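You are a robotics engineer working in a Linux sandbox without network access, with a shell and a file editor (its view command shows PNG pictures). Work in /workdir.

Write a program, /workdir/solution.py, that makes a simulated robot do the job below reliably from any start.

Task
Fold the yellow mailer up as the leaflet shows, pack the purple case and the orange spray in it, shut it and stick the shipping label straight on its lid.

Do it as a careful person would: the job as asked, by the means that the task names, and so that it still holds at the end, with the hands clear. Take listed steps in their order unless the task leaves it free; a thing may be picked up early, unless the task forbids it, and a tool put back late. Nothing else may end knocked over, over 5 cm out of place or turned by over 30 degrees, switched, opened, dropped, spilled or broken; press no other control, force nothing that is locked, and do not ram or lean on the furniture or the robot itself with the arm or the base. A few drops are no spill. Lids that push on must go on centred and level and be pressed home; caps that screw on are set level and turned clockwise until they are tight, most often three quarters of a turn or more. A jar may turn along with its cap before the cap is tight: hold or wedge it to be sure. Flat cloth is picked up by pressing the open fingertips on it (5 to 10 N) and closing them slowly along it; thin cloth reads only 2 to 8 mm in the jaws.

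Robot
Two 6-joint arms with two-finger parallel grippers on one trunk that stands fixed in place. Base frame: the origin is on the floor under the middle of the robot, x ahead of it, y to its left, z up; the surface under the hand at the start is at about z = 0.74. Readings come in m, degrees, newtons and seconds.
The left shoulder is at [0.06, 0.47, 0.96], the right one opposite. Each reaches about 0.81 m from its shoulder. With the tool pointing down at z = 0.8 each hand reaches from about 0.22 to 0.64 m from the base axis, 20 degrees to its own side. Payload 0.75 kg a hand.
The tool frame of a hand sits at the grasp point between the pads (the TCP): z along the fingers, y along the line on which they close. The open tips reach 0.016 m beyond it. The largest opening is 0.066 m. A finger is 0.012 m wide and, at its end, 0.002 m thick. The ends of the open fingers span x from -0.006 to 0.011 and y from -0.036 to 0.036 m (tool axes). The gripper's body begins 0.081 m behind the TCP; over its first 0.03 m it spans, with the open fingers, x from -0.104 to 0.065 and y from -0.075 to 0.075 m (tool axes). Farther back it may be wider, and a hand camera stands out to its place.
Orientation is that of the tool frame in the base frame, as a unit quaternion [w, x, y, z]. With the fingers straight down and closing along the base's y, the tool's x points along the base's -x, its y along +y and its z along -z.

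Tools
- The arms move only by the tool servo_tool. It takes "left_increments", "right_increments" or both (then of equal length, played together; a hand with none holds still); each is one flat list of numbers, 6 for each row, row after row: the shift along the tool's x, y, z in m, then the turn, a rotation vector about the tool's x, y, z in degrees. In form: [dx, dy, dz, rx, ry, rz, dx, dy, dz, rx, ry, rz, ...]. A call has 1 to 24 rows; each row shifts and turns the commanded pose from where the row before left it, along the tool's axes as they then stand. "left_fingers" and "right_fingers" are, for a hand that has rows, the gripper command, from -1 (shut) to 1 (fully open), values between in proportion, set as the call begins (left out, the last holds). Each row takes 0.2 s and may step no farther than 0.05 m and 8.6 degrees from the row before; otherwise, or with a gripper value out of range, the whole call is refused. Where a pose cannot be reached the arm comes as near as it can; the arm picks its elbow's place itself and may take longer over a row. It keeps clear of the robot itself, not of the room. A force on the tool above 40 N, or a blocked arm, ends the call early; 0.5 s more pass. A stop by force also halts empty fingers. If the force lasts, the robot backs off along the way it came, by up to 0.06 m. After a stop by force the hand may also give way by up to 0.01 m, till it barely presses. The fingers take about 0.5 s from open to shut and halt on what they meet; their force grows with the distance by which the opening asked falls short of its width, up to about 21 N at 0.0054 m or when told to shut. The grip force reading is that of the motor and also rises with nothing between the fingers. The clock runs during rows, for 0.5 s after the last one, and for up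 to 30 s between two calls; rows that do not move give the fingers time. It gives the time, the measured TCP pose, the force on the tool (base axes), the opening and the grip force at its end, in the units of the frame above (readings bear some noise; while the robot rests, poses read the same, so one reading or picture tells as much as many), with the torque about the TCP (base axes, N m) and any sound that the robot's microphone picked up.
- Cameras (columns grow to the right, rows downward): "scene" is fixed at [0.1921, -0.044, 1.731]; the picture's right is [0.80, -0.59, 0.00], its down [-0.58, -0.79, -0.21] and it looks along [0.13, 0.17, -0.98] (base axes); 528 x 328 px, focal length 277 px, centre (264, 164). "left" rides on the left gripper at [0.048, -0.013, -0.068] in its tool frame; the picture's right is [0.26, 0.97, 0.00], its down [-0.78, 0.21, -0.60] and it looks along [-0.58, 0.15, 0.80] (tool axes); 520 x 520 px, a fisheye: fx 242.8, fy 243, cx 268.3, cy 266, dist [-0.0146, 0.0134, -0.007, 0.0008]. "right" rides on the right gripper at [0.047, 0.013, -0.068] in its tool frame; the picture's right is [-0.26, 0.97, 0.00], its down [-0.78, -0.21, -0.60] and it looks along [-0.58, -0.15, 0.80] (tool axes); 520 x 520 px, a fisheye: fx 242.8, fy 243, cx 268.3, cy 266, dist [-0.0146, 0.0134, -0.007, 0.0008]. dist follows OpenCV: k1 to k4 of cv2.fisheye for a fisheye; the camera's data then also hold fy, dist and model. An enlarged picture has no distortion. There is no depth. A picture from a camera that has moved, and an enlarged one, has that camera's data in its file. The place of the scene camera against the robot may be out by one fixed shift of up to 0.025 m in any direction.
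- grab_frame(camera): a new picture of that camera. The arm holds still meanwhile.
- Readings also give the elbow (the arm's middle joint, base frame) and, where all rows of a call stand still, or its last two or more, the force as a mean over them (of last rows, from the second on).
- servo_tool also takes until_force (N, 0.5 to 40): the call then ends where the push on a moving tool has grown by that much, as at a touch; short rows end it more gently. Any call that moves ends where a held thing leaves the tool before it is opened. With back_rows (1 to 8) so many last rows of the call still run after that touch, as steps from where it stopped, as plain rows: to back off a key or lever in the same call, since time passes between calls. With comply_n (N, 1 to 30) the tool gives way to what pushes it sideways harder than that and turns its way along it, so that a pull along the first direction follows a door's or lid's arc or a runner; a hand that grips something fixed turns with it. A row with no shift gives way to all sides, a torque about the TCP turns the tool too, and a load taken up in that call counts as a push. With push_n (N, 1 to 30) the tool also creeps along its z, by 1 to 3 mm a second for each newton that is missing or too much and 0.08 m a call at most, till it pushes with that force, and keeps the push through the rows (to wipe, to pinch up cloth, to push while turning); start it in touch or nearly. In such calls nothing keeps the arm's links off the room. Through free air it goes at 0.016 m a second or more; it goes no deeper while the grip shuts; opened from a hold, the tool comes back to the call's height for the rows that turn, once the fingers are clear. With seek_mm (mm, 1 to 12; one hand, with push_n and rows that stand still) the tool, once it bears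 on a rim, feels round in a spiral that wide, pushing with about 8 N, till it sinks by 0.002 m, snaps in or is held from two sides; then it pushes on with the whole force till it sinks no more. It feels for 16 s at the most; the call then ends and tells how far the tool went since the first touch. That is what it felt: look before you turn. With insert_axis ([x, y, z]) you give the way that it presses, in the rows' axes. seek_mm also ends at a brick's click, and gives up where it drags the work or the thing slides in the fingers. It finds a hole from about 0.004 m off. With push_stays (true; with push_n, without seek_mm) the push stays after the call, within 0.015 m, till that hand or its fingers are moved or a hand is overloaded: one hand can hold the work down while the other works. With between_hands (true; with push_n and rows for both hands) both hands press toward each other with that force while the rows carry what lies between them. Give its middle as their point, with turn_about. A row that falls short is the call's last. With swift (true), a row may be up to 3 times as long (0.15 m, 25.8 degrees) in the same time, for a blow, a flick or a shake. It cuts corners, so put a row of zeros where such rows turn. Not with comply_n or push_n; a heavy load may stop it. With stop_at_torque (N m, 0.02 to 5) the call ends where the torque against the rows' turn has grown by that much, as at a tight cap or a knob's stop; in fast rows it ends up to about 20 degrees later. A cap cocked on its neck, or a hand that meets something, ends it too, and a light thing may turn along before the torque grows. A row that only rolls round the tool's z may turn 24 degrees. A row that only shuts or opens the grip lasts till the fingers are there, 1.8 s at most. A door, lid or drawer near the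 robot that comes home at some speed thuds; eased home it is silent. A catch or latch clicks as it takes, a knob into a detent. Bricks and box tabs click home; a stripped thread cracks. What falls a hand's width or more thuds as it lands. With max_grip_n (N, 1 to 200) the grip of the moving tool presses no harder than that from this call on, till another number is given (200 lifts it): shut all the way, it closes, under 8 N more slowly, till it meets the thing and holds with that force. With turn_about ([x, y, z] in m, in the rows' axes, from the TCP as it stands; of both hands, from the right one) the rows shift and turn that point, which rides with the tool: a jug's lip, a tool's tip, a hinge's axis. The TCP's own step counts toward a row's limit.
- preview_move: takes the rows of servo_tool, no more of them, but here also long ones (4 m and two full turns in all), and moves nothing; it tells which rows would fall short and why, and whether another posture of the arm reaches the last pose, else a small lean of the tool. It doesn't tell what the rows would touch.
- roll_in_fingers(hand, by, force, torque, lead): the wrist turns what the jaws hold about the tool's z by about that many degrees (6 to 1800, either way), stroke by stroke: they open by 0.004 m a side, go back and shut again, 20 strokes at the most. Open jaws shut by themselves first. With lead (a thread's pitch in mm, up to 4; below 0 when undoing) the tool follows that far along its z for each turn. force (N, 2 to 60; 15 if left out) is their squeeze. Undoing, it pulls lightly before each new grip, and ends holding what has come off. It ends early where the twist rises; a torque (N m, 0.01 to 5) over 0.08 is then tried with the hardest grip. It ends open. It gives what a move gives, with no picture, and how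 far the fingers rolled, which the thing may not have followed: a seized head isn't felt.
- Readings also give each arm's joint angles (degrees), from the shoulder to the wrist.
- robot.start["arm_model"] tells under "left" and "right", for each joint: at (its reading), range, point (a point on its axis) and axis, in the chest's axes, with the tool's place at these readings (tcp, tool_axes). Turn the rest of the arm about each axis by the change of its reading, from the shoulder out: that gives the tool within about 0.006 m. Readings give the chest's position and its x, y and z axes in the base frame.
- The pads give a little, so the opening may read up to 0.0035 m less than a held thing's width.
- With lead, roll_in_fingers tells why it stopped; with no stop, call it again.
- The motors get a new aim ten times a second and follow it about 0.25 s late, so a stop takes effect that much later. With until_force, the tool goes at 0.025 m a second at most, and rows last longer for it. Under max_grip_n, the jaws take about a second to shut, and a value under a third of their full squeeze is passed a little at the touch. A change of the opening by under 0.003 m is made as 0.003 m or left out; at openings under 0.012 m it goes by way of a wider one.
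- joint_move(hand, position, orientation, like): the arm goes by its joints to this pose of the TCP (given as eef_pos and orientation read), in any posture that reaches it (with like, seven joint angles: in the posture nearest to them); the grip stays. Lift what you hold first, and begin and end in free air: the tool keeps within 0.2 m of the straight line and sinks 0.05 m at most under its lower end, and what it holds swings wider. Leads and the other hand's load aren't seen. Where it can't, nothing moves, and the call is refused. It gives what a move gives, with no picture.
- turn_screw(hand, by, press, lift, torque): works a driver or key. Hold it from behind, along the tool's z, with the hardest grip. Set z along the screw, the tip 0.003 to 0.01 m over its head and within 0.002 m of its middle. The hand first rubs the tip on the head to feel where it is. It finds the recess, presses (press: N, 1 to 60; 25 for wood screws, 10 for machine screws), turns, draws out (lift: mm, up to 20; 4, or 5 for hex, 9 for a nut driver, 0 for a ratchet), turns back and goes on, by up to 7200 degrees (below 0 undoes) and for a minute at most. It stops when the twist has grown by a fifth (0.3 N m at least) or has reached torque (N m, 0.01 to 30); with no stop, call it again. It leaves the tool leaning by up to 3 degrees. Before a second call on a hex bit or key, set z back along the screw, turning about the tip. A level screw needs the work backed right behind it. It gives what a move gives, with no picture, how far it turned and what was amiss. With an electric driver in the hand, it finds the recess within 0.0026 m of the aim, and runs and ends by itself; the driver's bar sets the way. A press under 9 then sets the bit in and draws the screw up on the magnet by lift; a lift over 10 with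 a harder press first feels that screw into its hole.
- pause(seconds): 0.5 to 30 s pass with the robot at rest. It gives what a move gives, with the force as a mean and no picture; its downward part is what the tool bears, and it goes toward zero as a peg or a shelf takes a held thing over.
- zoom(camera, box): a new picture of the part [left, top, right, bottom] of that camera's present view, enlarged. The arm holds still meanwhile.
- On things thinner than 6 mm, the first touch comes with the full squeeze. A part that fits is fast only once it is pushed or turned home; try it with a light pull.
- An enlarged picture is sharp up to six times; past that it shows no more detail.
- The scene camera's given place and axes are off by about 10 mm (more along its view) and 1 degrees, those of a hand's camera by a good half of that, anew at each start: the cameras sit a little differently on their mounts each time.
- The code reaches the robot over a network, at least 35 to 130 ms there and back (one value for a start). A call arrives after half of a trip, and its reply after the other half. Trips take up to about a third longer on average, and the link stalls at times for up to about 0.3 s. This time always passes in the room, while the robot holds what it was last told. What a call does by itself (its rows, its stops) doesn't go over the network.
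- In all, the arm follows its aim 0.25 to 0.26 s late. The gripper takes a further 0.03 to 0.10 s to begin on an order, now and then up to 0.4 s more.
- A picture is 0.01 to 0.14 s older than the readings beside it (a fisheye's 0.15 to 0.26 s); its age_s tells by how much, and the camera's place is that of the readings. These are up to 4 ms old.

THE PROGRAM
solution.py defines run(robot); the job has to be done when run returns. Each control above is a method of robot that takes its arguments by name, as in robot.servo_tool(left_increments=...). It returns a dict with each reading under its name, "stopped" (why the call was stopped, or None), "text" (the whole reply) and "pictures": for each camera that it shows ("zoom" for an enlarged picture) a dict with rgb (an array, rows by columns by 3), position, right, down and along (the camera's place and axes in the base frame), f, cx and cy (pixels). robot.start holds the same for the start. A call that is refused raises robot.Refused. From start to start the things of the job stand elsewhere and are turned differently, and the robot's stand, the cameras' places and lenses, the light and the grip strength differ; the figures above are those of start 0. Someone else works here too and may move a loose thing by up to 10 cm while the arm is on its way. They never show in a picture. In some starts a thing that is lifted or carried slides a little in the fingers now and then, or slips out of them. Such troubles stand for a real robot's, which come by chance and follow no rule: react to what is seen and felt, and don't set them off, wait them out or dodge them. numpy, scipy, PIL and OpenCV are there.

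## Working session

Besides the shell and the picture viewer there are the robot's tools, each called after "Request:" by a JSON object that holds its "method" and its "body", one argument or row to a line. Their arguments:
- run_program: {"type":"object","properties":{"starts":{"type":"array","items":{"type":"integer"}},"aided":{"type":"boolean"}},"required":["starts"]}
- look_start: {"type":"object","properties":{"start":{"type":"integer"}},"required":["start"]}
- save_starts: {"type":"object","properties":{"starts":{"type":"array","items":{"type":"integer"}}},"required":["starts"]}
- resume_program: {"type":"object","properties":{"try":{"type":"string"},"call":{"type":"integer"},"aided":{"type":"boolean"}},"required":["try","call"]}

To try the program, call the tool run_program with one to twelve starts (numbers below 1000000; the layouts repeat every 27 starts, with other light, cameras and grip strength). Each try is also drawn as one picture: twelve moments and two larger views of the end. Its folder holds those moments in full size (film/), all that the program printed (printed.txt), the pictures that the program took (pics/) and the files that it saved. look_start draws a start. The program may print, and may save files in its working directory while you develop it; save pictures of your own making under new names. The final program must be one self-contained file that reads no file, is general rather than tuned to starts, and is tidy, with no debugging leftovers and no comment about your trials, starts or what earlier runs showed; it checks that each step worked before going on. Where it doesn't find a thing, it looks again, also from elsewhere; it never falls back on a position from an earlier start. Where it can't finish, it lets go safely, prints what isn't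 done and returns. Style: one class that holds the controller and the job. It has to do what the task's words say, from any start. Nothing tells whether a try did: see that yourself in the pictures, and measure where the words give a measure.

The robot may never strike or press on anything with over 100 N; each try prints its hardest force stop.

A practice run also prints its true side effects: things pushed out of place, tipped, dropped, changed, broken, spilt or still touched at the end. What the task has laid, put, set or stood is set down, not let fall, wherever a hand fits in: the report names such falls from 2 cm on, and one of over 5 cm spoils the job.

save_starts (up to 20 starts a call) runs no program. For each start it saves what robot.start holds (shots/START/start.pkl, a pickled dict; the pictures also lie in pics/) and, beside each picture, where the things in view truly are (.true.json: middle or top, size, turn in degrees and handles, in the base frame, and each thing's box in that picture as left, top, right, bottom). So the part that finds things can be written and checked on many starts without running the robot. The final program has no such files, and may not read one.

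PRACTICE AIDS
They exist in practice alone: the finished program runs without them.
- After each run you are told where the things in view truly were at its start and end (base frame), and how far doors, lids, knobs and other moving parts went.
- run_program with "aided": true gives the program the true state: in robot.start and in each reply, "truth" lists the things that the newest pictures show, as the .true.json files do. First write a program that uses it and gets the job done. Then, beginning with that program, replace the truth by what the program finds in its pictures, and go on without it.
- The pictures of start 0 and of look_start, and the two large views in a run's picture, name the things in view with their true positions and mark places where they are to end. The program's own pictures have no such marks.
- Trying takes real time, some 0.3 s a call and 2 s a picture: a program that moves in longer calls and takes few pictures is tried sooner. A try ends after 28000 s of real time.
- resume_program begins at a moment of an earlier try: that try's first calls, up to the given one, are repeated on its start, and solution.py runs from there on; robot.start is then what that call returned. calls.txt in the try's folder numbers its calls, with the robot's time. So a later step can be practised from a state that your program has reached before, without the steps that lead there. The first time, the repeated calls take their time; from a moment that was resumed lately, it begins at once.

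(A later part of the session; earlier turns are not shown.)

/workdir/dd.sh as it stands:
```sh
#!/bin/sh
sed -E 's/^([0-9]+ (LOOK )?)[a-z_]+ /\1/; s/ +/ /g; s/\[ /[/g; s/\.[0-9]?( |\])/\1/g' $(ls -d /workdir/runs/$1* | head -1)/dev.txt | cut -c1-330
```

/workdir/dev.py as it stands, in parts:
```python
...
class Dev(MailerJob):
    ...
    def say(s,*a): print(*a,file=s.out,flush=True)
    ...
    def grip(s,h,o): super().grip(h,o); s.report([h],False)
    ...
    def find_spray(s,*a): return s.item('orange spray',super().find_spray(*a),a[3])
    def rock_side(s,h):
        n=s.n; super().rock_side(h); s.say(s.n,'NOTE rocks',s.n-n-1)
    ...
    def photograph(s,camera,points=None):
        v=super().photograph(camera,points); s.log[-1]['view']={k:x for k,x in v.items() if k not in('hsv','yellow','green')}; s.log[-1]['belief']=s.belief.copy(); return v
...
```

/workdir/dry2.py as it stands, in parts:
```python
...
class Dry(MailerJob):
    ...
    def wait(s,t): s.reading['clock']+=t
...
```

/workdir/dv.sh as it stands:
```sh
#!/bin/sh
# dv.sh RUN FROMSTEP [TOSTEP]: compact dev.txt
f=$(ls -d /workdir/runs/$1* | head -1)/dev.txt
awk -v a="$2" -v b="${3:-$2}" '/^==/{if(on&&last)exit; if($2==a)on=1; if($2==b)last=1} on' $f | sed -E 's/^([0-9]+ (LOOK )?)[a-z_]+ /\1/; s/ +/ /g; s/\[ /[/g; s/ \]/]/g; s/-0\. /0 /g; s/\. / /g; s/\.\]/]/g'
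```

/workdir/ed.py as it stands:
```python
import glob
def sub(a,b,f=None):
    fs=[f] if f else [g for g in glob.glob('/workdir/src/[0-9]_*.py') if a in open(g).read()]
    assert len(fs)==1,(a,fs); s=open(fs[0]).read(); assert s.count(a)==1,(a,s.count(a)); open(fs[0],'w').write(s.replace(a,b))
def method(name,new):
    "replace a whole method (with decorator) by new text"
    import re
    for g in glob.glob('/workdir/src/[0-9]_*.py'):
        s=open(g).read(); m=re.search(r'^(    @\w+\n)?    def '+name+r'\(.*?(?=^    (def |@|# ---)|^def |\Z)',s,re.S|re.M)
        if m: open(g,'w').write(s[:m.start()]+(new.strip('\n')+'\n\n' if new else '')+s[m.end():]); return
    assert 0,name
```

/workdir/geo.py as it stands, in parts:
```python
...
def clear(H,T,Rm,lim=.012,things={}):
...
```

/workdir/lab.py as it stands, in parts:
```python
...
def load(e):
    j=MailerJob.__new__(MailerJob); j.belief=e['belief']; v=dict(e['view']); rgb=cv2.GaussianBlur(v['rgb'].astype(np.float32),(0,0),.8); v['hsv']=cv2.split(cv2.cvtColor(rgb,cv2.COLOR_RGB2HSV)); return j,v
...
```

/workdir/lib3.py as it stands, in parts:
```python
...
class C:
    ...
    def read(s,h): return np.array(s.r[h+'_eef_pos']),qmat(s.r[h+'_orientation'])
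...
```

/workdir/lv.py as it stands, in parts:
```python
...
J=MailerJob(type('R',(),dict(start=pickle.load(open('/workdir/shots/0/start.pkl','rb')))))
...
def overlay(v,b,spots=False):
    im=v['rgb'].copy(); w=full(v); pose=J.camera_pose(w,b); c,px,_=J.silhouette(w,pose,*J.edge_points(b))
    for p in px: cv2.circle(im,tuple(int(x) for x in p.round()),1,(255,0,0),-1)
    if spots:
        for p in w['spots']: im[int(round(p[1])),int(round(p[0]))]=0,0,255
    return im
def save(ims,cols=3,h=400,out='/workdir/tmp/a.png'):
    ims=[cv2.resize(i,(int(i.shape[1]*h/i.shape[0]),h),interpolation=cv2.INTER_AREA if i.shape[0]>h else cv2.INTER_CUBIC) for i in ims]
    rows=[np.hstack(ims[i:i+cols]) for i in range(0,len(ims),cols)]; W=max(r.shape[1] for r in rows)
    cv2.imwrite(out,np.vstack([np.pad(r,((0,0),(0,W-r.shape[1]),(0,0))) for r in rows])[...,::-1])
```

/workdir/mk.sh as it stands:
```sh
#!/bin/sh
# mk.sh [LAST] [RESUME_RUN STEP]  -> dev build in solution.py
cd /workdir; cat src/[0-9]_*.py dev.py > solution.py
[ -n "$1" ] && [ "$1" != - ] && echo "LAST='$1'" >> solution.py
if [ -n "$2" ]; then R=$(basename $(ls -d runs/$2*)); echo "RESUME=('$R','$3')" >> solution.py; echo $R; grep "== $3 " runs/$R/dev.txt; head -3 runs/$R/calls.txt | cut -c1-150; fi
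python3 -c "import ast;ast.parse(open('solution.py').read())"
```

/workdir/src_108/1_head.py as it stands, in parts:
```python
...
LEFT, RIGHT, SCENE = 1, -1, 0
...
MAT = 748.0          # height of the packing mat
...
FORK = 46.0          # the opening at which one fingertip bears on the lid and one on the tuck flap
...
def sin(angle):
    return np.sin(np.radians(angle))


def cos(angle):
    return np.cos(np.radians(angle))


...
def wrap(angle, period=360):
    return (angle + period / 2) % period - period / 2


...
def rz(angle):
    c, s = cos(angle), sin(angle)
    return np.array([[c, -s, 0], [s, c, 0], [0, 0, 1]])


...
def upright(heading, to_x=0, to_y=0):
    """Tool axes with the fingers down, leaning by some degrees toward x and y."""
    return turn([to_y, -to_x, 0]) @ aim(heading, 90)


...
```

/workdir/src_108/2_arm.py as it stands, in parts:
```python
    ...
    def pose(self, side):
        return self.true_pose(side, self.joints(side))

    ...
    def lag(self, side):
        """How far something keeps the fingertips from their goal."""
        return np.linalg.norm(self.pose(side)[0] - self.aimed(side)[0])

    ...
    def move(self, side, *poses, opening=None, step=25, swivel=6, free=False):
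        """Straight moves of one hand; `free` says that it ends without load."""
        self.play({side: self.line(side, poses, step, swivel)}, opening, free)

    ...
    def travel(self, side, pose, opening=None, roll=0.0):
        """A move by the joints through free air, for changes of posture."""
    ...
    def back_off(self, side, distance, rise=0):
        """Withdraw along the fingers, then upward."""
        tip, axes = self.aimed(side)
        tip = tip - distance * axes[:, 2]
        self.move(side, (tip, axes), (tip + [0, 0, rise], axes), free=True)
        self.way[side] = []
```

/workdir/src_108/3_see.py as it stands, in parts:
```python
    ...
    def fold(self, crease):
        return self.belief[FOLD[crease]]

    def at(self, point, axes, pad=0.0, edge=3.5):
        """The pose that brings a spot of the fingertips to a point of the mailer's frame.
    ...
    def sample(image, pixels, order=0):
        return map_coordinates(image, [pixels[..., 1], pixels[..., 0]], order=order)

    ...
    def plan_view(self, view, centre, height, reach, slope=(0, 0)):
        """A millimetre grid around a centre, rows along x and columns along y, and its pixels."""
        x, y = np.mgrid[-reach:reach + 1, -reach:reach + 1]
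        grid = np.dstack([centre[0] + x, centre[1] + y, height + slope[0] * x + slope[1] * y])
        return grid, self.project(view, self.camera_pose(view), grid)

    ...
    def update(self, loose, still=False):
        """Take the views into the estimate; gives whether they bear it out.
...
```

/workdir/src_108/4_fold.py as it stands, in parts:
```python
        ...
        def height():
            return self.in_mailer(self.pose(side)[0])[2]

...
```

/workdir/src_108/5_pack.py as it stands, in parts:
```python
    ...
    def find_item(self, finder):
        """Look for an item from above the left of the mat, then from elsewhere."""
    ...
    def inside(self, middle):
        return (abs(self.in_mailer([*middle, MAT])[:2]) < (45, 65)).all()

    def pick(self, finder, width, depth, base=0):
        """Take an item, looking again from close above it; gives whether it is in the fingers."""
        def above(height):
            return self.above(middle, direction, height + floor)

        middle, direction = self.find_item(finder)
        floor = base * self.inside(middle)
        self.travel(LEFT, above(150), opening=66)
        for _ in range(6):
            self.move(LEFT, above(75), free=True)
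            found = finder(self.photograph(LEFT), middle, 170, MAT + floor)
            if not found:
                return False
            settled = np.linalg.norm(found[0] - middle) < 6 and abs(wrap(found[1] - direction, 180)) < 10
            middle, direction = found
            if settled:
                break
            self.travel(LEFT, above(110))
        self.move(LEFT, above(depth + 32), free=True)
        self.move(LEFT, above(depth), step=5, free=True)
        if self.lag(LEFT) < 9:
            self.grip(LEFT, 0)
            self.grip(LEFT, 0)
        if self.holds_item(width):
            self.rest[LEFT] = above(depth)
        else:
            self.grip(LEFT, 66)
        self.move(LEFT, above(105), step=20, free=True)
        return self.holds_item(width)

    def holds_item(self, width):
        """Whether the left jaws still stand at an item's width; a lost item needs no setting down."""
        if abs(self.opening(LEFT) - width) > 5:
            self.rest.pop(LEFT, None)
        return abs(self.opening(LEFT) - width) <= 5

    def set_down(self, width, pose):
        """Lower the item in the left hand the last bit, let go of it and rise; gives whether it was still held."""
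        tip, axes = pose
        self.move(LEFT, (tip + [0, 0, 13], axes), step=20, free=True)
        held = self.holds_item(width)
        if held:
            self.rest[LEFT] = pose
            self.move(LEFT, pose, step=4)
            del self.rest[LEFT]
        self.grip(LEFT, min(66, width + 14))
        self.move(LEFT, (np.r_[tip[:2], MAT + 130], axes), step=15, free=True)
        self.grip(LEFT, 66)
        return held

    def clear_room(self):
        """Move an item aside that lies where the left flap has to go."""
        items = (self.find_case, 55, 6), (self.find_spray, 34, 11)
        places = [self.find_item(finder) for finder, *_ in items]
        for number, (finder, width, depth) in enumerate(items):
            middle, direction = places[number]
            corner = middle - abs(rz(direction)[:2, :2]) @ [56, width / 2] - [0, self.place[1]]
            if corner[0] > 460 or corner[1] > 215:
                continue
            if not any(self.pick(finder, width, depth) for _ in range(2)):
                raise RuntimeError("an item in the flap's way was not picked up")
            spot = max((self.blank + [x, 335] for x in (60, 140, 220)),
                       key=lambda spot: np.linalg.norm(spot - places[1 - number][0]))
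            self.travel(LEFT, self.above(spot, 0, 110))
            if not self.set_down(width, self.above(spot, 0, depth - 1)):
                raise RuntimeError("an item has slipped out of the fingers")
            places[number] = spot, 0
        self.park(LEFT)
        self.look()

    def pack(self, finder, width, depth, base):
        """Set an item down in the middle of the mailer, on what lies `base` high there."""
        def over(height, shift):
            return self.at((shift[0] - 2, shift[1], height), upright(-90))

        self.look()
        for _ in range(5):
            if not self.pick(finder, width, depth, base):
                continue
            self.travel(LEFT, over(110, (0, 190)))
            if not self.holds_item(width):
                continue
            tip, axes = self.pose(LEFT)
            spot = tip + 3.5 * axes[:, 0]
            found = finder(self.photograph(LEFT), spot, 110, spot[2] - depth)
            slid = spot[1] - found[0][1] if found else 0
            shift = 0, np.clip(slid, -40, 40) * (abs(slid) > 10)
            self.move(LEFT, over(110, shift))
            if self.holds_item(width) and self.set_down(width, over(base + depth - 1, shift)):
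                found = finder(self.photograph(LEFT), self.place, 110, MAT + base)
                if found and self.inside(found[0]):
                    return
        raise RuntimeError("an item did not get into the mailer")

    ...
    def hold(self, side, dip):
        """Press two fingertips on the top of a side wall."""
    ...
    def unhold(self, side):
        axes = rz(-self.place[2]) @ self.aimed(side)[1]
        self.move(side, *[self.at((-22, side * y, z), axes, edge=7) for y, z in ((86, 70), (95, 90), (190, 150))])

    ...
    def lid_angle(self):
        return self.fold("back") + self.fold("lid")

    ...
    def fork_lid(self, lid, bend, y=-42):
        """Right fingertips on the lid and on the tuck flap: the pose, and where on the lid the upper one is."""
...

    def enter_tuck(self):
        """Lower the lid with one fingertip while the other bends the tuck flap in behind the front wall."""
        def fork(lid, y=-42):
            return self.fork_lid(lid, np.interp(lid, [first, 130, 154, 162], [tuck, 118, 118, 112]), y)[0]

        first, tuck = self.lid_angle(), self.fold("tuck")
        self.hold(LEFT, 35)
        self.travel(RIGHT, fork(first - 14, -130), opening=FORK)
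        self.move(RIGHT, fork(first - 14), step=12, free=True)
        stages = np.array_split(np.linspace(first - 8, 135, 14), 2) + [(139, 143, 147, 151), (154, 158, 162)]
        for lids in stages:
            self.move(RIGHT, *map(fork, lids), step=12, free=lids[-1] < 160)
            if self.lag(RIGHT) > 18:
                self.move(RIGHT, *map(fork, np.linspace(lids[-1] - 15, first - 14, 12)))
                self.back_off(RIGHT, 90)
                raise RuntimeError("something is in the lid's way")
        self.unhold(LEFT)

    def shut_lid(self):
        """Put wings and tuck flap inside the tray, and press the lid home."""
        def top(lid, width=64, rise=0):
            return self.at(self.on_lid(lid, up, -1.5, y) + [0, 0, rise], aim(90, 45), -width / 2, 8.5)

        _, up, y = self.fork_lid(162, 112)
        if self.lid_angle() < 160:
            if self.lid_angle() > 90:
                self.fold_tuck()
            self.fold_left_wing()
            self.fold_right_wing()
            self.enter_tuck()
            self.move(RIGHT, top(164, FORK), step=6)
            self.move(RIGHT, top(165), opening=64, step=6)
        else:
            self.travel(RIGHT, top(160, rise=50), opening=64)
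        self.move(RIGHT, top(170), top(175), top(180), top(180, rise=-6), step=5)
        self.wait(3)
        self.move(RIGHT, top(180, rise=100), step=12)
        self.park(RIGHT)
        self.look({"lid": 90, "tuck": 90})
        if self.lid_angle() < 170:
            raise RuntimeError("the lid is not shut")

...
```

```bash
cd /workdir && cat > tmp/ls.py <<'E'
import glob,pickle,numpy as np,os
o=[]
for d in sorted(glob.glob('runs/*')):
    if int(d[5:8])<82 or not os.path.exists(d+'/log.pkl'): continue
    L=[e for e in pickle.load(open(d+'/log.pkl','rb')) if e['stage']=='shut_lid' and 'post' in e]
    if L:
        e=L[-1]; A=e['true'][1]; o.append(f"{e['post'][4]+e['post'][5]:.1f}/{A.get('back',90.8)+A.get('lid',np.nan):.0f}")
print(*o)
E
python3 tmp/ls.py; cat dry2.py; grep -n "def park" -A14 src/4_fold.py
```

```text
179.4/nan 182.0/nan 182.6/nan 182.0/nan 181.3/182 182.3/nan 181.8/nan 183.6/nan 182.3/nan 181.7/nan 182.4/nan 182.1/nan 182.6/nan 182.4/nan 179.6/91 181.9/nan 181.9/nan 183.4/nan 182.5/nan 182.6/nan 182.7/nan 180.7/nan 145.7/nan 182.9/nan 182.8/nan 181.4/nan 181.8/nan 181.8/nan 175.6/nan 182.9/nan 182.8/nan 182.0/nan 179.5/nan 182.8/nan 183.1/nan 180.3/nan 181.8/nan 180.7/nan 183.4/nan 182.5/nan 182.8/nan 182.4/nan 183.1/nan 144.0/nan
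"dry run of the job over layouts with a perfect robot: reach, joint ranges, clearances to the room. dry2.py [starts] [-v stage]"
import os,sys,glob,json,pickle,numpy as np,geo
exec(''.join(open(f).read() for f in sorted(glob.glob('/workdir/src/[0-9]_*.py'))))
exec(''.join(open('/workdir/dev.py').readlines()[4:8]))
PAN={'fold_left_ears':('lid','tuck','Lw','Rw','F','B'),'lean_lid':('Rw',)}
class Dry(MailerJob):
    stage=''
    def __init__(s,n,check=True):
        M=None
        if isinstance(n,str): M=np.array(eval(n))*1e-3; n=0
        st=pickle.load(open(f'/workdir/shots/{n}/start.pkl','rb')); s.T={t['name']:t for f in glob.glob(f'/workdir/shots/{n}/pics/*.true.json') for t in json.load(open(f))['things']}
        super().__init__(type('R',(),dict(start=st,Refused=KeyError))); s.M0=np.array(s.T['yellow mailer']['centre'][:2])
        if M is not None:
            for t in s.T.values():
                if 'centre' in t: t['centre']=np.array(t['centre'])+[*(M-s.M0),0]
            s.M0=M
        s.stage=''; s.room=geo.room(s.M0); s.op={1:66,-1:66}; s.rep={}; s.check=check; s.ends=[]; s.overview=None
        s.items={k:s.T[k] for k in('purple case','orange spray')}; s.k=0
    def make_view(s,camera,picture): return dict(camera=camera)
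    def photograph(s,camera,points=None): return dict(camera=camera)
    def refine(s,a,g,b,c): return a,b,1
    def update(s,loose,still=False):
        if still: s.belief[:3]=[*s.M0*1e3,0]
        if s.stage=='raise_front' and not hasattr(s,'dr'): s.dr=1; s.belief[:3]+=eval(os.environ.get('D','0'))
        return True
    def find_mat_end(s,v): return s.M0[0]*1e3+317
    def find_case(s,v,near,reach,base): t=s.T['purple case']; return (near[:2],90) if base>MAT else (np.array(t['centre'][:2])*1e3,t['yaw']+90)
    def find_spray(s,v,near,reach,base): t=s.T['orange spray']; return (near[:2],90) if base>MAT else (np.array(t['centre'][:2])*1e3,t['yaw']+90)
    def find_label(s,v,near,reach,h,slope=None):
        if h==FEEDER: s.peeled=1
        if not hasattr(s,'peeled'): return None
        return (s.M0*1e3+[110,-312],0) if h==FEEDER else (s.at((0,-20,0),LEVEL)[0][:2],0)
    def look(s,e=None,others=()): super().look(e)
    def joints(s,side): return np.clip(s.goal[side],LOWEST,HIGHEST) if hasattr(s,'goal') else super().joints(side)
    def opening(s,side): return {'clear_room':55,'pack_case':55,'pack_spray':34}.get(s.stage,10)
    def joints_for(s,side,tip,axes,roll=0.):
        q=super().joints_for(side,tip,axes,roll); a=np.linalg.norm(turn_of(s.true_pose(side,q)[1].T@axes))
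        if a>.1 and -a<s.rep.get((s.stage,NAME[side][0]+'.lean'),(0,))[0]: s.rep[s.stage,NAME[side][0]+'.lean']=(-a,s.k+1)
        return q
    def wait(s,t): s.reading['clock']+=t
    def anchor(s,h,p): s.anchored[h]=True
    def holds_card(s,side): return True
    def holds_wall(s,side): return True
    def lead(s,side,q): return 0*q
    def learn_trail(s,*a): pass
    def note(s,k,v):
        if v<s.rep.get((s.stage,k),(1e9,))[0]: s.rep[s.stage,k]=(v,s.k)
    def send(s,queue,openings):
        s.op.update(openings); s.jaws.update(openings); s.clicks=1; s.k+=1
        for i,cmd in enumerate(queue):
            for h,q in cmd.items():
                n=NAME[h][0]; d=abs(q-s.command[h]).max(); w=s.links(h,q); r=606-np.linalg.norm(w[2]-w[0])
                if d>20: s.note(n+'.jump',-d)
                for j,m in((3,175-abs(q[3])),(4,q[4]-8),(4,124-q[4])):
                    if m<8: s.note(f'{n}.q{j+1}',m)
            s.command.update(cmd)
            if s.check and(i%2==0 or i==len(queue)-1):
                H={}
                for h in HANDS: p,R=s.true_pose(h,s.command[h]); H[NAME[h]]=geo.hand(NAME[h],p*1e-3,R,s.op[h]*1e-3,s.command[h])
                T={}
                if s.stage in PAN:
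                    A={SHORT[k]:s.fold(k) for k in CREASES}; T={k:v for k,v in geo.frames(s.place[:2]*1e-3,s.place[2],A).items() if k in PAN[s.stage]}
                for (h,part,ob),v in geo.clear(H,T,s.room,.008,s.items).items():
                    if not(part[0]=='f' and ob in('board','table','label') or ob in('board','feeder') and v>-.004 and h=='r' and part in('cam','body','wrist') and s.stage in('raise_front','raise_back','lean_lid','fold_left_ears','crease_left_side')): s.note(f"{h}.{part.rstrip('+-')}/{ob.rstrip('01234567+-')}",v*1e3)
        for h in queue[-1]:
            if abs(s.goal[h][5])>175: s.note(NAME[h][0]+'.clamp',170-abs(s.goal[h][5]))
            s.ends.append((s.stage,h,s.command[h]))
        if s.stage==VERB: print(s.k,{NAME[h][0]:np.round(s.goal[h]).astype(int).tolist() for h in queue[-1]})
    def pick(s,f,w,d,b=0): s.items.pop('purple case' if w>50 else 'orange spray',0); return super().pick(f,w,d,b)
    def work(s):
        for f in s.steps():
            s.stage=f.__name__; s.k=0
            try: f()
            except RuntimeError as e: s.rep[s.stage,'FAIL '+str(e)]=(0,s.k+1); break
            if s.stage==LAST: break
VERB=sys.argv[sys.argv.index('-v')+1] if '-v' in sys.argv else ''
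LAST=sys.argv[sys.argv.index('-l')+1] if '-l' in sys.argv else ''
if __name__=='__main__':
    R={}
    for n in [int(a) if a.isdigit() else a for a in sys.argv[1:] if a[0].isdigit()] or range(27):
        j=Dry(n); j.work()
        for k,v in j.rep.items(): R.setdefault(k,[]).append((v[0],n,v[1]))
    order=[f.__name__ for f in j.steps()]
    for st in order:
        o=[f"{k[1]}={min(v,key=lambda x:x[0])[0]:.0f}@{min(v,key=lambda x:x[0])[2]}["+' '.join(str(x[1]) for x in sorted(v,key=lambda x:x[0])[:3])+('+' if len(v)>3 else '')+']' for k,v in R.items() if k[0]==st]
        if o: print(st,*o)
3:    def park(self, side):
4-        """Raise a hand to its own side of the mailer, from where its camera watches it."""
5-        self.travel(side, self.at((0, side * 200, 190), aim(-side * 85, 65)))
6-
7-    def calibrate(self):
8-        """Learn the errors of arms and cameras from pictures of the flat blank."""
9-        self.overview = self.make_view(SCENE, self.robot.start["pictures"]["scene"])
10-        self.belief, self.doubt = np.zeros(len(SPREAD)), np.diag(SPREAD ** 2.0)
11-        self.belief[PLACE] = 320, 110, 0
12-        guess, doubt, taken = self.belief.copy(), self.doubt, []
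13-        for side in (RIGHT, LEFT):
14-            self.anchor(side, self.command[side])
15-            for x, y, z, heading, dip, roll in SURVEY[side]:
16-                self.travel(side, (np.array([x, y, MAT + z]), aim(heading, dip, roll)))
17-                self.wait(.5)
```

```bash
cd /workdir && sed -i 's/o.append(f"/o.append(d[5:8]+d[14:]+":"+f"/' tmp/ls.py && python3 tmp/ls.py | tr ' ' '\n' | grep -E ":17|:14"; sh dd.sh 090_start1090 | grep -A45 "== shut_lid" | tail -22 | cut -c1-200
```

```text
08221:179.4/nan
08416:179.6/91
08628:145.7/nan
0901105:175.6/nan
09848:179.5/nan
1115421:144.0/nan
505 r[15 -289 200] e[1 -1 0]f F[-1 0 -7] op63 M[0 1 0]
506 LABEL (array([464.7, -189]), np.float64(-0.5435982025678828)) (array([461., -186., 823]), 0.0, 0)
507 r[19 -312 164] e[1 1 6]f F[5 2 1] op29 M[0 1 0]
508 r[13 -327 85] e[0 1 1]f F[-7 0 6] op29 M[0 1 0]
509 r[28 -287 75] e[0 0 0]f F[-7 -3 6] op29 M[0 1 0]
510 r[29 -287 74] e[1 0 -1] F[-11 -5 8] op0 M[0 1 0]
511 r[49 -288 145] e[1 0 0] F[-3 0 -8] op0 M[0 1 0]
512 r[-26 -28 114] e[0 1 -1]f F[-5 -10 6] op0 M[0 1 0]
513 l[32 -43 202] e[0 0 1]f F[-13 17 -5] op65 M[0 1 0]
514 LABEL (array([396.6, 68]), np.float64(0.7194448792276619)) (array([393., 70., 857]), 3.0, 15)
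514 INHAND (array([-27.6, -9.2, 0 ]), np.float64(0.0))
515 l[9 108 173] e[-1 1 1]f F[10 -5 -1] op29 M[0 1 0]
516 r[-23 -28 99] e[1 1 3]f F[-2 -3 -8] op0 M[0 1 0]
517 r[-25 -28 74] e[-1 1 0]f F[-6 -9 7] op0 M[0 1 0]
518 l[15 -19 78] e[1 0 -2]f F[-9 10 3] op29 M[0 1 0]
519 l[16 -20 69] e[1 -1 7] F[0 2 14] op29 M[0 1 0]
520 r[-24 -27 75] e[0 1 1] F[-4 -6 5] op10 M[0 1 0]
521 r[-37 -64 89] e[0 0 0] F[7 10 -7] op10 M[0 1 0]
522 r[-65 -142 201] e[1 1 1] F[7 8 -5] op10 M[0 1 0]
523 l[14 -21 83] e[-1 -2 -1] F[0 2 -8] op29 M[0 1 0]
524 l[22 -7 76] e[0 -1 0] F[-10 12 0] op22 M[0 1 0]
525 l[22 -8 78] e[0 -1 2] F[0 1 -7] op22 M[0 1 0]
```

```bash
cd /workdir && sh dd.sh 090_start1105 | grep -A60 "== shut_lid" | grep -E "LOOK|END|lid=" | cut -c1-220; cat > tmp/lk.py <<'E'
import sys; sys.path.insert(0,'/workdir')
from lv import *
L=load('090_start1105'); i=max(i for i,e in enumerate(L) if e['stage']=='shut_lid' and 'post' in e)
print(L[i]['post'][:19]); save([overlay(e['view'],L[i]['post']) for e in L[i-2:i+1]],h=420)
E
python3 tmp/lk.py
```

```text
480 r[46 -41 179] e[1 0 5]f F[12 10 -4] op46 M[0 1 0] tuck=65 lid=4
481 r[-14 -37 126] e[-4 3 6]f F[8 9 -2] op46 M[1 1 0] tuck=104 lid=44
482 r[-26 -37 100] e[-2 2 0]f F[0 1 6] op44 M[1 1 0] tuck=114 lid=59
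483 r[-36 -39 85] e[0 1 1] F[1 4 6] op44 M[1 1 0] lid=69
485 r[-36 -30 94] e[4 -2 0] F[-7 -10 4] op47 M[2 1 0] tuck=103 lid=71
487 r[-48 -29 67] e[4 -1 1] F[-1 -1 5] op64 M[2 1 0] tuck=88 lid=91
493 LOOK 0.97 0.8s [392 85 0] err [-0 -2 0] lid=84 tuck=90 Rw=87/94 Ri=90/98
END shut_lid 493 t953 [390 88 1] lid=91 tuck=88
497 LOOK 0.97 0.3s [392 85 0] err [-0 -2 0] lid=84/91 Lt=85/89 Rw=87/94 Rt=72/81 Ri=90/98
534 LOOK 0.97 0.3s [392 85 0] err [-0 -2 0] lid=84/92 Lt=82/89 Rw=87/94 Rt=63/82 Ri=91/98
END stick_label 535 t1023 [390 88 1]
[392.6  85.9   0.7  89.9  91.3  84.2  90.   89.8  89.9  97.1  88.6  85.6  90.3  90.   89.9  86.9  89.7  83.7  90.3]
```

View /workdir/tmp/a.png

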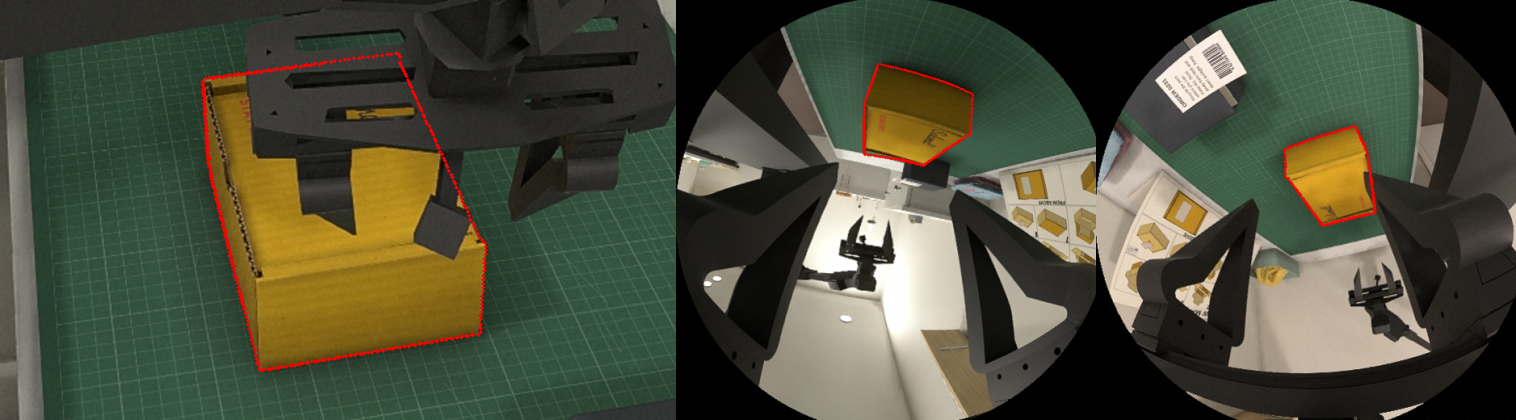

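```bash
cd /workdir && cat > tmp/lp.py <<'E'
import sys; sys.path.insert(0,'/workdir')
from lv import *
import os
o=[]
for d in sorted(glob.glob('runs/*')):
    if int(d[5:8])<82 or not os.path.exists(d+'/log.pkl'): continue
    L=pickle.load(open(d+'/log.pkl','rb')); b=None
    for i,e in enumerate(L):
        b=e.get('post',b)
        if e['stage']=='shut_lid' and e['control']=='pause' and b is not None and L[i+1]['control']=='servo_tool' and e['r']['right_opening']>.06:
            J.belief=b; z=[]
            for x in(L[i-1],e):
                J.reading.update(x['r']); t,a=J.pose(RIGHT); z.append((t+a@[8.5,-32,0])[2]-MAT)
            t={x['name'][14:]:x.get('now') for x in e['r'].get('truth',[])}
            o.append(f"{d[5:8]}{d[14:]}:{z[0]:.1f},{z[1]:.1f}/{t.get('lid',0):.1f}")
print(*o)
E
python3 tmp/lp.py
```

```text
08221:61.4,61.2/91.4 08234:62.0,61.8/91.5 08249:61.4,61.2/91.5 08251:63.3,61.8/90.9 08259:61.6,60.9/91.4 08277:61.7,61.5/91.5 083109:61.6,61.4/91.4 083137:62.2,62.0/91.3 083166:61.4,61.2/91.4 083195:61.6,61.5/91.3 083225:61.5,61.3/91.5 083255:61.8,61.6/91.2 08414:61.7,61.5/91.3 08415:61.9,61.5/91.3 08416:61.1,60.1/5.3 08417:61.4,61.2/91.4 08418:61.6,61.1/91.5 08419:61.4,61.2/91.5 08420:62.3,62.1/91.2 08426:61.7,61.4/91.2 08516:61.5,61.3/91.3 08627:62.2,61.9/91.3 08628:68.6,68.3/86.3 08628:68.4,68.0/86.5 08629:61.7,61.5/91.5 08631:62.6,61.2/91.5 08634:61.7,61.4/91.2 08728:61.8,61.4/91.5 0901090:61.2,61.0/91.2 0901105:61.6,61.3/91.1 09735:61.7,61.4/91.2 09740:61.3,60.9/91.4 09814142:63.1,62.2/90.3 09848:61.5,61.1/91.4 09875:61.6,61.3/91.2 099102:61.2,61.0/91.5 09948:61.7,61.4/91.4 09950:61.5,61.2/91.4 09962:62.1,61.8/91.5 09975:61.1,60.9/91.5 09978:61.3,61.1/91.4 1105421:61.3,61.2/91.5 1105427:63.9,62.5/90.8 1105428:61.2,60.8/91.5 1115421:68.3,67.9/86.2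 1115421:68.4,68.1/86.2 1115421:68.5,67.7/86.2
```

```bash
cd /workdir && cat > tmp/e1.py <<'E'
import sys; sys.path.insert(0,'/workdir')
from ed import *
method('pick','''
    def ring_aside(self, middle, direction, floor):
        """Whether the last view shows the lug of the spray's key ring beside its collar, not above or below it."""
        collar = middle + 24 * np.array([cos(direction), sin(direction)])
        grid, pixels = self.plan_view(self.views[0], collar, MAT + floor + 17, 25)
        hue, saturation, value = (self.sample(channel, pixels) for channel in self.views[0]["hsv"])
        across = grid[(hue > 8) & (hue < 33) & (saturation > .4) & (value > 90)] @ rz(direction)[:, 1]
        return np.ptp(np.percentile(across, (.5, 99.5))) > 26

    def hover(self, finder, base=0):
        """Bring the left hand close above an item and look again; gives its middle, direction and height."""
        middle, direction = self.find_item(finder)
        floor = base * self.inside(middle)
        self.travel(LEFT, self.above(middle, direction, floor + 150), opening=66)
        for _ in range(6):
            self.move(LEFT, self.above(middle, direction, floor + 75), free=True)
            self.views = [self.photograph(LEFT)]
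            found = finder(self.views[0], middle, 170, MAT + floor)
            if not found:
                return None
            if np.linalg.norm(found[0] - middle) < 6 and abs(wrap(found[1] - direction, 180)) < 10:
                return *found, floor
            middle, direction = found
            self.travel(LEFT, self.above(middle, direction, floor + 110))

    def pick(self, place, width, depth):
        """Take the item under the left hand, unless a finger lands on it; gives whether it is in the fingers."""
        def above(height):
            return self.above(middle, direction, floor + height)

        middle, direction, floor = place
        for short, step in ((32, 25), (15, 5), (7, 5), (0, 5)):
            self.move(LEFT, above(depth + short), step=step, free=True)
            if self.lag(LEFT) > 6.5:
                break
        else:
            self.grip(LEFT, 0)
            self.grip(LEFT, 0)
        if self.holds_item(width):
            self.rest[LEFT] = above(depth)
        else:
            self.grip(LEFT, 66)
        self.move(LEFT, above(105), step=20, free=True)
        return self.holds_item(width)
''')
sub('''        self.move(LEFT, (np.r_[tip[:2], MAT + 130], axes), step=15, free=True)
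''','''        clear = tip - 45 * axes[:, 2]
        self.move(LEFT, (clear, axes), (np.r_[clear[:2], MAT + 130], axes), step=15, free=True)
''')
sub('''            if not any(self.pick(finder, width, depth) for _ in range(2)):
''','''            if not any(place and self.pick(place, width, depth) for place in map(self.hover, [finder] * 3)):
''')
sub('''    def pack(self, finder, width, depth, base):
''','''    def roll_spray(self, place):
        """Tip the spray onto its next side: with the key ring up or down it is too tall for the lid."""
        if self.pick(place, 34, 20):
            self.travel(LEFT, self.at((0, 200, 105), upright(0)))
            self.set_down(34, self.at((0, 200, 24), upright(0, 0, -55)))

    def pack(self, finder, width, depth, base):
''')
sub('''        for _ in range(5):
            if not self.pick(finder, width, depth, base):
                continue
''','''        for _ in range(6):
            place = self.hover(finder, base)
            if place and finder == self.find_spray and not self.ring_aside(*place):
                self.roll_spray(place)
                continue
            if not place or not self.pick(place, width, depth):
                continue
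''')
method('enter_tuck','''
    def enter_tuck(self):
        """Lower the lid with one fingertip while the other bends the tuck flap in behind the front wall.

        The flap's spring pushes the hand back, so it is bent amply, and further if it lands on the wall.
        """
        def fork(lid, y=-42):
            return self.fork_lid(lid, np.interp(lid, [first, 130, 154, 162], [tuck, bend, bend, 114]), y)[0]

        def lower(lids):
            nonlocal lowest
            lowest = lids[-1]
            self.move(RIGHT, *map(fork, lids), step=12, free=lowest < 160)
            return self.lag(RIGHT) < (18 if lowest < 160 else 7.5)

        first, tuck, bend, lowest = self.lid_angle(), self.fold("tuck"), 126, None
        self.hold(LEFT, 35)
        self.travel(RIGHT, fork(first - 14, -130), opening=FORK)
        self.move(RIGHT, fork(first - 14), step=12, free=True)
        if all(map(lower, np.array_split(np.linspace(first - 8, 135, 14), 2))):
            for bend in (126, 134, 142):
                if lower((139, 143, 147, 151)) and lower((154, 158, 162)):
                    self.unhold(LEFT)
                    return
        self.move(RIGHT, *map(fork, np.linspace(lowest - 15, first - 14, 12)))
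        self.back_off(RIGHT, 90)
        raise RuntimeError("something is in the lid's way")
''')
sub('''        self.wait(3)
        self.move(RIGHT, top(180, rise=100), step=12)
''','''        self.wait(3)
        tip, axes = self.pose(RIGHT)
        home = (tip + axes @ [8.5, -32, 0])[2] < MAT + 65
        self.move(RIGHT, top(180, rise=100), step=12)
''')
sub('''        if self.lid_angle() < 170:
''','''        if not home or self.lid_angle() < 170:
''')
E
python3 tmp/e1.py && python3 - <<'E'
import re
s=open('/workdir/dry2.py').read()
s=s.replace("def pick(s,f,w,d,b=0): s.items.pop('purple case' if w>50 else 'orange spray',0); return super().pick(f,w,d,b)","def pick(s,p,w,d): s.items.pop('purple case' if w>50 else 'orange spray',0); return super().pick(p,w,d)\n    def ring_aside(s,*a): s.rolled=getattr(s,'rolled',0)+1; return s.rolled>1")
open('/workdir/dry2.py','w').write(s)
s=open('/workdir/dev.py').read()
s=s.replace("    def rock_side(s,h):","    def ring_aside(s,*a):\n        f=super().ring_aside(*a); s.say(s.n,'NOTE ring',f); return f\n    def rock_side(s,h):")
open('/workdir/dev.py','w').write(s)
E
time python3 dry2.py 0 8 21 13 16 | grep -E "pack|shut|clear|FAIL"; python3 dry2.py 0 -v pack_spray -l pack_spray | head -32
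```

```text
shut_lid r.rail/feeder=7@5[8]
1 {'l': [-19, 6, 103, 2, 66, -19]}
2 {'l': [-14, 31, 73, 0, 76, -8]}
3 {'l': [-14, 36, 79, 0, 65, -8]}
4 {'l': [-14, 38, 80, 0, 62, -8]}
5 {'l': [-14, 40, 80, 0, 60, -8]}
6 {'l': [-14, 41, 81, 0, 59, -8]}
7 {'l': [-14, 42, 81, 0, 58, -8]}
8 {'l': [-14, 42, 81, 0, 58, -8]}
9 {'l': [-14, 42, 81, 0, 58, -8]}
10 {'l': [-14, 34, 77, 0, 69, -8]}
11 {'l': [-28, 14, 110, 0, 56, -28]}
12 {'l': [0, 32, 124, -74, 58, 61]}
13 {'l': [0, 34, 123, -75, 58, 63]}
14 {'l': [0, 34, 123, -75, 58, 63]}
15 {'l': [6, 16, 124, -62, 67, 46]}
16 {'l': [6, 16, 124, -62, 67, 46]}
17 {'l': [-19, 6, 103, 2, 66, -19]}
18 {'l': [-14, 31, 73, 0, 76, -8]}
19 {'l': [-14, 36, 79, 0, 65, -8]}
20 {'l': [-14, 39, 80, 0, 61, -8]}
21 {'l': [-14, 41, 81, 0, 59, -8]}
22 {'l': [-14, 42, 81, 0, 58, -8]}
23 {'l': [-14, 43, 81, 0, 57, -8]}
24 {'l': [-14, 43, 81, 0, 57, -8]}
25 {'l': [-14, 43, 81, 0, 57, -8]}
26 {'l': [-14, 34, 77, 0, 69, -8]}
27 {'l': [-31, 14, 109, 0, 57, 59]}
28 {'l': [-49, 35, 74, 0, 71, 41]}
29 {'l': [-49, 40, 78, 0, 62, 41]}
30 {'l': [-49, 41, 78, 0, 61, 41]}
31 {'l': [-49, 41, 78, 0, 61, 41]}
32 {'l': [-49, 34, 72, 0, 74, 41]}
real	1m49.652s
user	1m47.362s
sys	0m0.161s
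```

```bash
cd /workdir && python3 - <<'E'
from ed import *
sub("return np.ptp(np.percentile(across, (.5, 99.5))) > 26","return not len(across) or np.ptp(np.percentile(across, (.5, 99.5))) > 26")
E
sh mk.sh shut_lid 110_start5427 pack_spray; echo "def RESYNC(s): pass" >> solution.py
```

```text
110_start5427
== pack_spray from call 361
1 0.8 s joint_move
2 2.2 s servo_tool
3 3.3 s pause
```

Request:
{"method": "resume_program", "body": {
  "try": "109_start5427",
  "call": 381,
  "aided": true
}}

```text
start 5427: the program ran to its end; ended at 983 s after 148 calls; force stops 0; side effects: none; picture: runs/114_start5427/film.png
truly, at the start (base frame, m): yellow mailer middle [0.3, 0.076, 0.749], turned -90.0 degrees; purple case middle [0.306, 0.376, 0.759], turned -174.0 degrees; yellow mailer inside top [0.304, 0.076, 0.751], turned -90.0 degrees; orange spray middle [0.539, 0.348, 0.765], turned -96.0 degrees; shipping label middle [0.41, -0.236, 0.823], turned -90.0 degrees; yellow mailer right back ear middle [0.389, -0.035, 0.749], turned to 0.0 degrees (shut 90.0, open 0.0); yellow mailer right outer wall middle [0.3, -0.044, 0.749], turned to 0.0 degrees (shut 90.0, open 0.0); yellow mailer right wall top middle [0.3, -0.079, 0.749], turned to -0.0 degrees (shut 90.0, open 0.0); yellow mailer back wall middle [0.391, 0.076, 0.749], turned to -0.0 degrees (shut 90.0, open 0.0); yellow mailer right inner wall middle [0.3, -0.113, 0.749], turned to -0.0 degrees (shut 90.0, open 0.0); packing board middle [0.392, 0.076, 0.744], turned -90.0 degrees; yellow mailer right lid wing middle [0.48, -0.024, 0.749], turned to 0.0 degrees (shut 90.0, open 0.0); yellow mailer right front ear middle [0.211, -0.035, 0.749], turned to -0.0 degrees (shut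 90.0, open 0.0); yellow mailer lid middle [0.479, 0.076, 0.749], turned to 0.0 degrees (shut 90.0, open 0.0); yellow mailer front wall middle [0.21, 0.076, 0.749], turned to 0.0 degrees (shut 90.0, open 0.0); yellow mailer left back ear middle [0.389, 0.187, 0.749], turned to 0.0 degrees (shut 90.0, open 0.0)
truly, at the end (base frame, m): shipping label middle [0.411, -0.236, 0.823], turned -90.0 degrees; yellow mailer left wall top middle [0.382, 0.183, 0.812], turned to 94.8 degrees (shut 90.0, open 0.0); yellow mailer left outer wall middle [0.382, 0.186, 0.781], turned to 89.6 degrees (shut 90.0, open 0.0); yellow mailer left lid wing middle [0.384, 0.175, 0.787], turned to 91.0 degrees (shut 90.0, open 0.0); yellow mailer left inner wall middle [0.383, 0.18, 0.781], turned to 85.2 degrees (shut 90.0, open 0.0); yellow mailer right wall top middle [0.392, 0.013, 0.813], turned to 82.2 degrees (shut 90.0, open 0.0); yellow mailer right outer wall middle [0.392, 0.01, 0.781], turned to 89.6 degrees (shut 90.0, open 0.0); yellow mailer right inner wall middle [0.391, 0.017, 0.782], turned to 97.1 degrees (shut 90.0, open 0.0); yellow mailer right lid wing middle [0.392, 0.023, 0.787], turned to 93.3 degrees (shut 90.0, open 0.0); label feeder middle [0.454, -0.236, 0.785], turned -90.0 degrees; yellow mailer lid middle [0.388, 0.098, 0.81], turned to 91.4 degrees (shut 90.0, open 0.0); yellow mailer front wall middle [0.328, 0.095, 0.781], turned to 89.4 degrees (shut 90.0, open 0.0); yellow mailer tuck flap middle [0.331, 0.095, 0.78], turned to 88.2 degrees (shut 90.0, open 0.0); yellow mailer back wall middle [0.445, 0.101, 0.781], turned to 90.9 degrees (shut 90.0, open 0.0); packing board middle [0.393, 0.076, 0.744], turned -90.0 degrees; mailer leaflet middle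 [0.745, 0.08, 0.873], turned -90.0 degrees
truly, parts that move: yellow mailer right back ear turns from 90 (shut) to 0 (open) degrees: 0 at the start, 0 to 89.5 on the way, 89.5 at the end; yellow mailer right outer wall turns from 90 (shut) to 0 (open) degrees: 0 at the start, 0 to 90.5 on the way, 89.6 at the end; yellow mailer right wall top turns from 90 (shut) to 0 (open) degrees: -0 at the start, -0 to 82.2 on the way, 82.2 at the end; yellow mailer back wall turns from 90 (shut) to 0 (open) degrees: -0 at the start, -0 to 91.1 on the way, 90.9 at the end; yellow mailer right inner wall turns from 90 (shut) to 0 (open) degrees: -0 at the start, -0 to 97.6 on the way, 97.1 at the end; yellow mailer right lid wing turns from 90 (shut) to 0 (open) degrees: 0 at the start, -1.4 to 159.5 on the way, 93.3 at the end; yellow mailer right front ear turns from 90 (shut) to 0 (open) degrees: -0 at the start, -0 to 90.1 on the way, 89.5 at the end; yellow mailer lid turns from 90 (shut) to 0 (open) degrees: 0 at the start, -30.4 to 91.4 on the way, 91.4 at the end
The mailer is folded, packed, shut and labelled.
```

```bash
cd /workdir && sh dv.sh 114 pack_spray | cut -c1-130; sh dv.sh 114 shut_lid | cut -c1-130
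```

```text
== pack_spray from call 366
369 LOOK 0.94 0.4s [388.9 85.4 0.4] err [0 -0.3 -0] Rt=90/82
370 l[45 261 190] e[1 1 0]f F[13 -4 1] op66.0 M[0 0.3 0]
371 ITEM spray [571 394] 6 true [569 390 773] 95.0 90
372 l[187 308 150] e[0 0 0]f F[-18 2 -3] op66.0 M[0 0.3 0] Ri=98
373 l[187 308 75] e[0 0 0]f F[3 -2 4] op66.0 M[0 0.3 0]
374 ITEM spray [567 393] 6 true [569 390 773] 95.0 90
374 NOTE ring False
375 l[184 308 52] e[0 1 0]f F[4 0 4] op66.0 M[0 0.3 0]
376 l[184 308 35] e[0 1 0]f F[2 0 4] op66.0 M[0 0.3 0]
377 l[184 307 28] e[0 1 1]f F[4 0 4] op66.0 M[0 0.3 0]
378 l[184 307 20] e[0 1 0]f F[3 0 5] op66.0 M[0 0.3 0]
379 l[184 307 20] e[0 0 0] F[-5 1 4] op33.2 M[0 0.3 0]
380 l[184 307 20] e[0 0 0] F[-5 0 4] op33.2 M[0 0.3 0]
381 l[184 308 102] e[0 1 -3]f F[-1 1 -7] op33.2 M[0 0.3 0]
382 l[4 201 106] e[0 1 1]f F[11 -6 -2] op33.2 M[0 0.3 0]
383 l[3 201 37] e[0 1 0]f F[-7 0 4] op33.2 M[0 0.3 0]
384 l[4 201 24] e[1 1 0] F[-8 0 5] op33.0 M[0 0.3 0]
385 l[5 201 24] e[1 1 0] F[-7 0 5] op48.0 M[0 0.3 0]
386 l[3 237 131] e[0 0 1]f F[-1 0 -6] op48.0 M[0 0.3 0]
387 l[4 237 131] e[0 0 1] F[-2 -1 -6] op66.0 M[0 0.3 0]
388 l[45 260 191] e[1 0 0]f F[-1 1 -8] op66.0 M[0 0.3 0]
389 ITEM spray [388 301] 3 true [387 305 765] 182.0 180
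390 l[2 216 150] e[-1 0 0]f F[3 0 5] op66.0 M[0 0.3 0]
391 l[3 215 76] e[-1 -1 1]f F[1 -1 5] op66.0 M[0 0.3 0]
392 ITEM spray [391 301] 3 true [387 305 765] 182.0 180
392 NOTE ring True
393 l[7 216 43] e[1 0 0]f F[2 -1 4] op66.0 M[0 0.3 0]
394 l[7 216 27] e[0 0 1]f F[2 -1 4] op66.0 M[0 0.3 0]
395 l[6 216 18] e[0 0 0]f F[2 -1 4] op66.0 M[0 0.3 0]
396 l[6 216 10] e[-1 0 -1]f F[1 -2 4] op66.0 M[0 0.3 0]
397 l[5 217 10] e[-1 1 -1] F[0 1 6] op33.0 M[0 0.3 0]
398 l[5 217 10] e[-1 1 -1] F[0 1 6] op33.0 M[0 0.3 0]
399 l[6 216 104] e[0 0 -1]f F[0 1 -9] op33.0 M[0 0.3 0]
400 l[-3 186 110] e[-1 -1 0]f F[-9 5 0] op33.0 M[0 0.3 0]
401 ITEM spray [385 267] 270 true [393 274 865] 89.0 180
402 l[-2 -2 111] e[0 1 1] F[-10 12 -1] op33.0 M[0 0.3 0]
403 l[-2 -3 50] e[0 0 2]f F[2 -2 4] op33.0 M[0 0.3 0]
404 l[-2 -3 35] e[0 0 0] F[1 1 4] op33.0 M[0 0.3 0]
405 l[-2 -3 34] e[0 1 -1] F[-3 3 3] op48.0 M[0 0.3 0]
406 l[-2 -4 130] e[0 0 0]f F[-1 1 -7] op48.0 M[0 0.3 0]
407 l[-2 -4 131] e[0 -1 1] F[2 -3 -4] op66.0 M[0 0.3 0]
408 ITEM spray [388 86] 270 true [393 85 790] 90.0 180
END pack_spray 408 t779 [388 83 0]
== shut_lid from call 490
491 l[-21 145 146] e[1 -1 0]f F[2 0 4] op55.6 M[0.3 0.5 0.2]
492 l[-22 81 85] e[0 0 0]f F[-8 4 4] op55.6 M[0.3 0.5 0.2]
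493 l[-14 80 72] e[8 -7 19] F[-5 0 24] op55.6 M[0.3 0.5 0.2]
494 r[130 -128 156] e[-1 2 0]f F[-17 -7 5] op46.0 M[0.3 0.5 0.2]
495 r[130 -42 155] e[0 0 -2]f F[-20 -13 5] op46.0 M[0.3 0.5 0.2]
496 r[45 -40 178] e[1 1 5]f F[16 11 -4] op46.2 M[0.3 0.5 0.2] tuck=64 lid=6
497 r[-8 -36 123] e[-3 3 6]f F[9 10 -2] op46.4 M[0.3 0.5 0.2] tuck=114 lid=43
498 r[-21 -36 100] e[-3 3 2]f F[0 2 8] op46.2 M[0.3 0.5 0.2] tuck=117 lid=59
499 r[-33 -39 85] e[1 1 2] F[9 11 -4] op46.4 M[0.3 0.5 0.2] Lw=94 tuck=114 lid=68
500 l[-23 185 154] e[-1 -1 -2] F[4 -1 -7] op55.6 M[0.3 0.5 0.2] tuck=112 B=91 Lw=91
501 r[-34 -31 94] e[6 -3 1] F[-7 -12 4] op45.8 M[1.3 0.5 0.2] tuck=103 lid=70
502 r[-45 -30 93] e[5 -2 0] F[10 11 -3] op64.0 M[1.3 0.5 0.2] lid=72
503 r[-47 -29 67] e[5 -1 1] F[2 0 8] op63.6 M[1.3 0.5 0.2] tuck=88 lid=91
505 r[-49 -30 168] e[4 -2 -4] F[0 -1 -8] op64.0 M[1.3 0.5 0.2]
506 r[3 -199 189] e[3 -2 -3]f F[11 11 -2] op64.0 M[1.3 0.5 0.2]
509 LOOK 0.97 1.6s [387.3 100.2 3.4] err [-0.6 -0.5 -0] lid=91/91 tuck=90 Lt=69/95 Li=91/85 Ri=91/97
END shut_lid 509 t983 [387 98 3] lid=91 tuck=88
```

```bash
cd /workdir; sh mk.sh shut_lid 110_start5421 shut_lid; echo "def RESYNC(s): pass" >> solution.py; sed -i 's/self.fold("tuck"), 126, None/self.fold("tuck"), 114, None/; s/for bend in (126, 134, 142)/for bend in (114, 134, 142)/' solution.py; grep -n "114" solution.py | cut -c1-140
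```

```text
110_start5421
== shut_lid from call 473
1 0.8 s joint_move
2 2.5 s servo_tool
3 3.6 s pause
1657:            return self.fork_lid(lid, np.interp(lid, [first, 130, 154, 162], [tuck, bend, bend, 114]), y)[0]
1665:        first, tuck, bend, lowest = self.lid_angle(), self.fold("tuck"), 114, None
1670:            for bend in (114, 134, 142):
```

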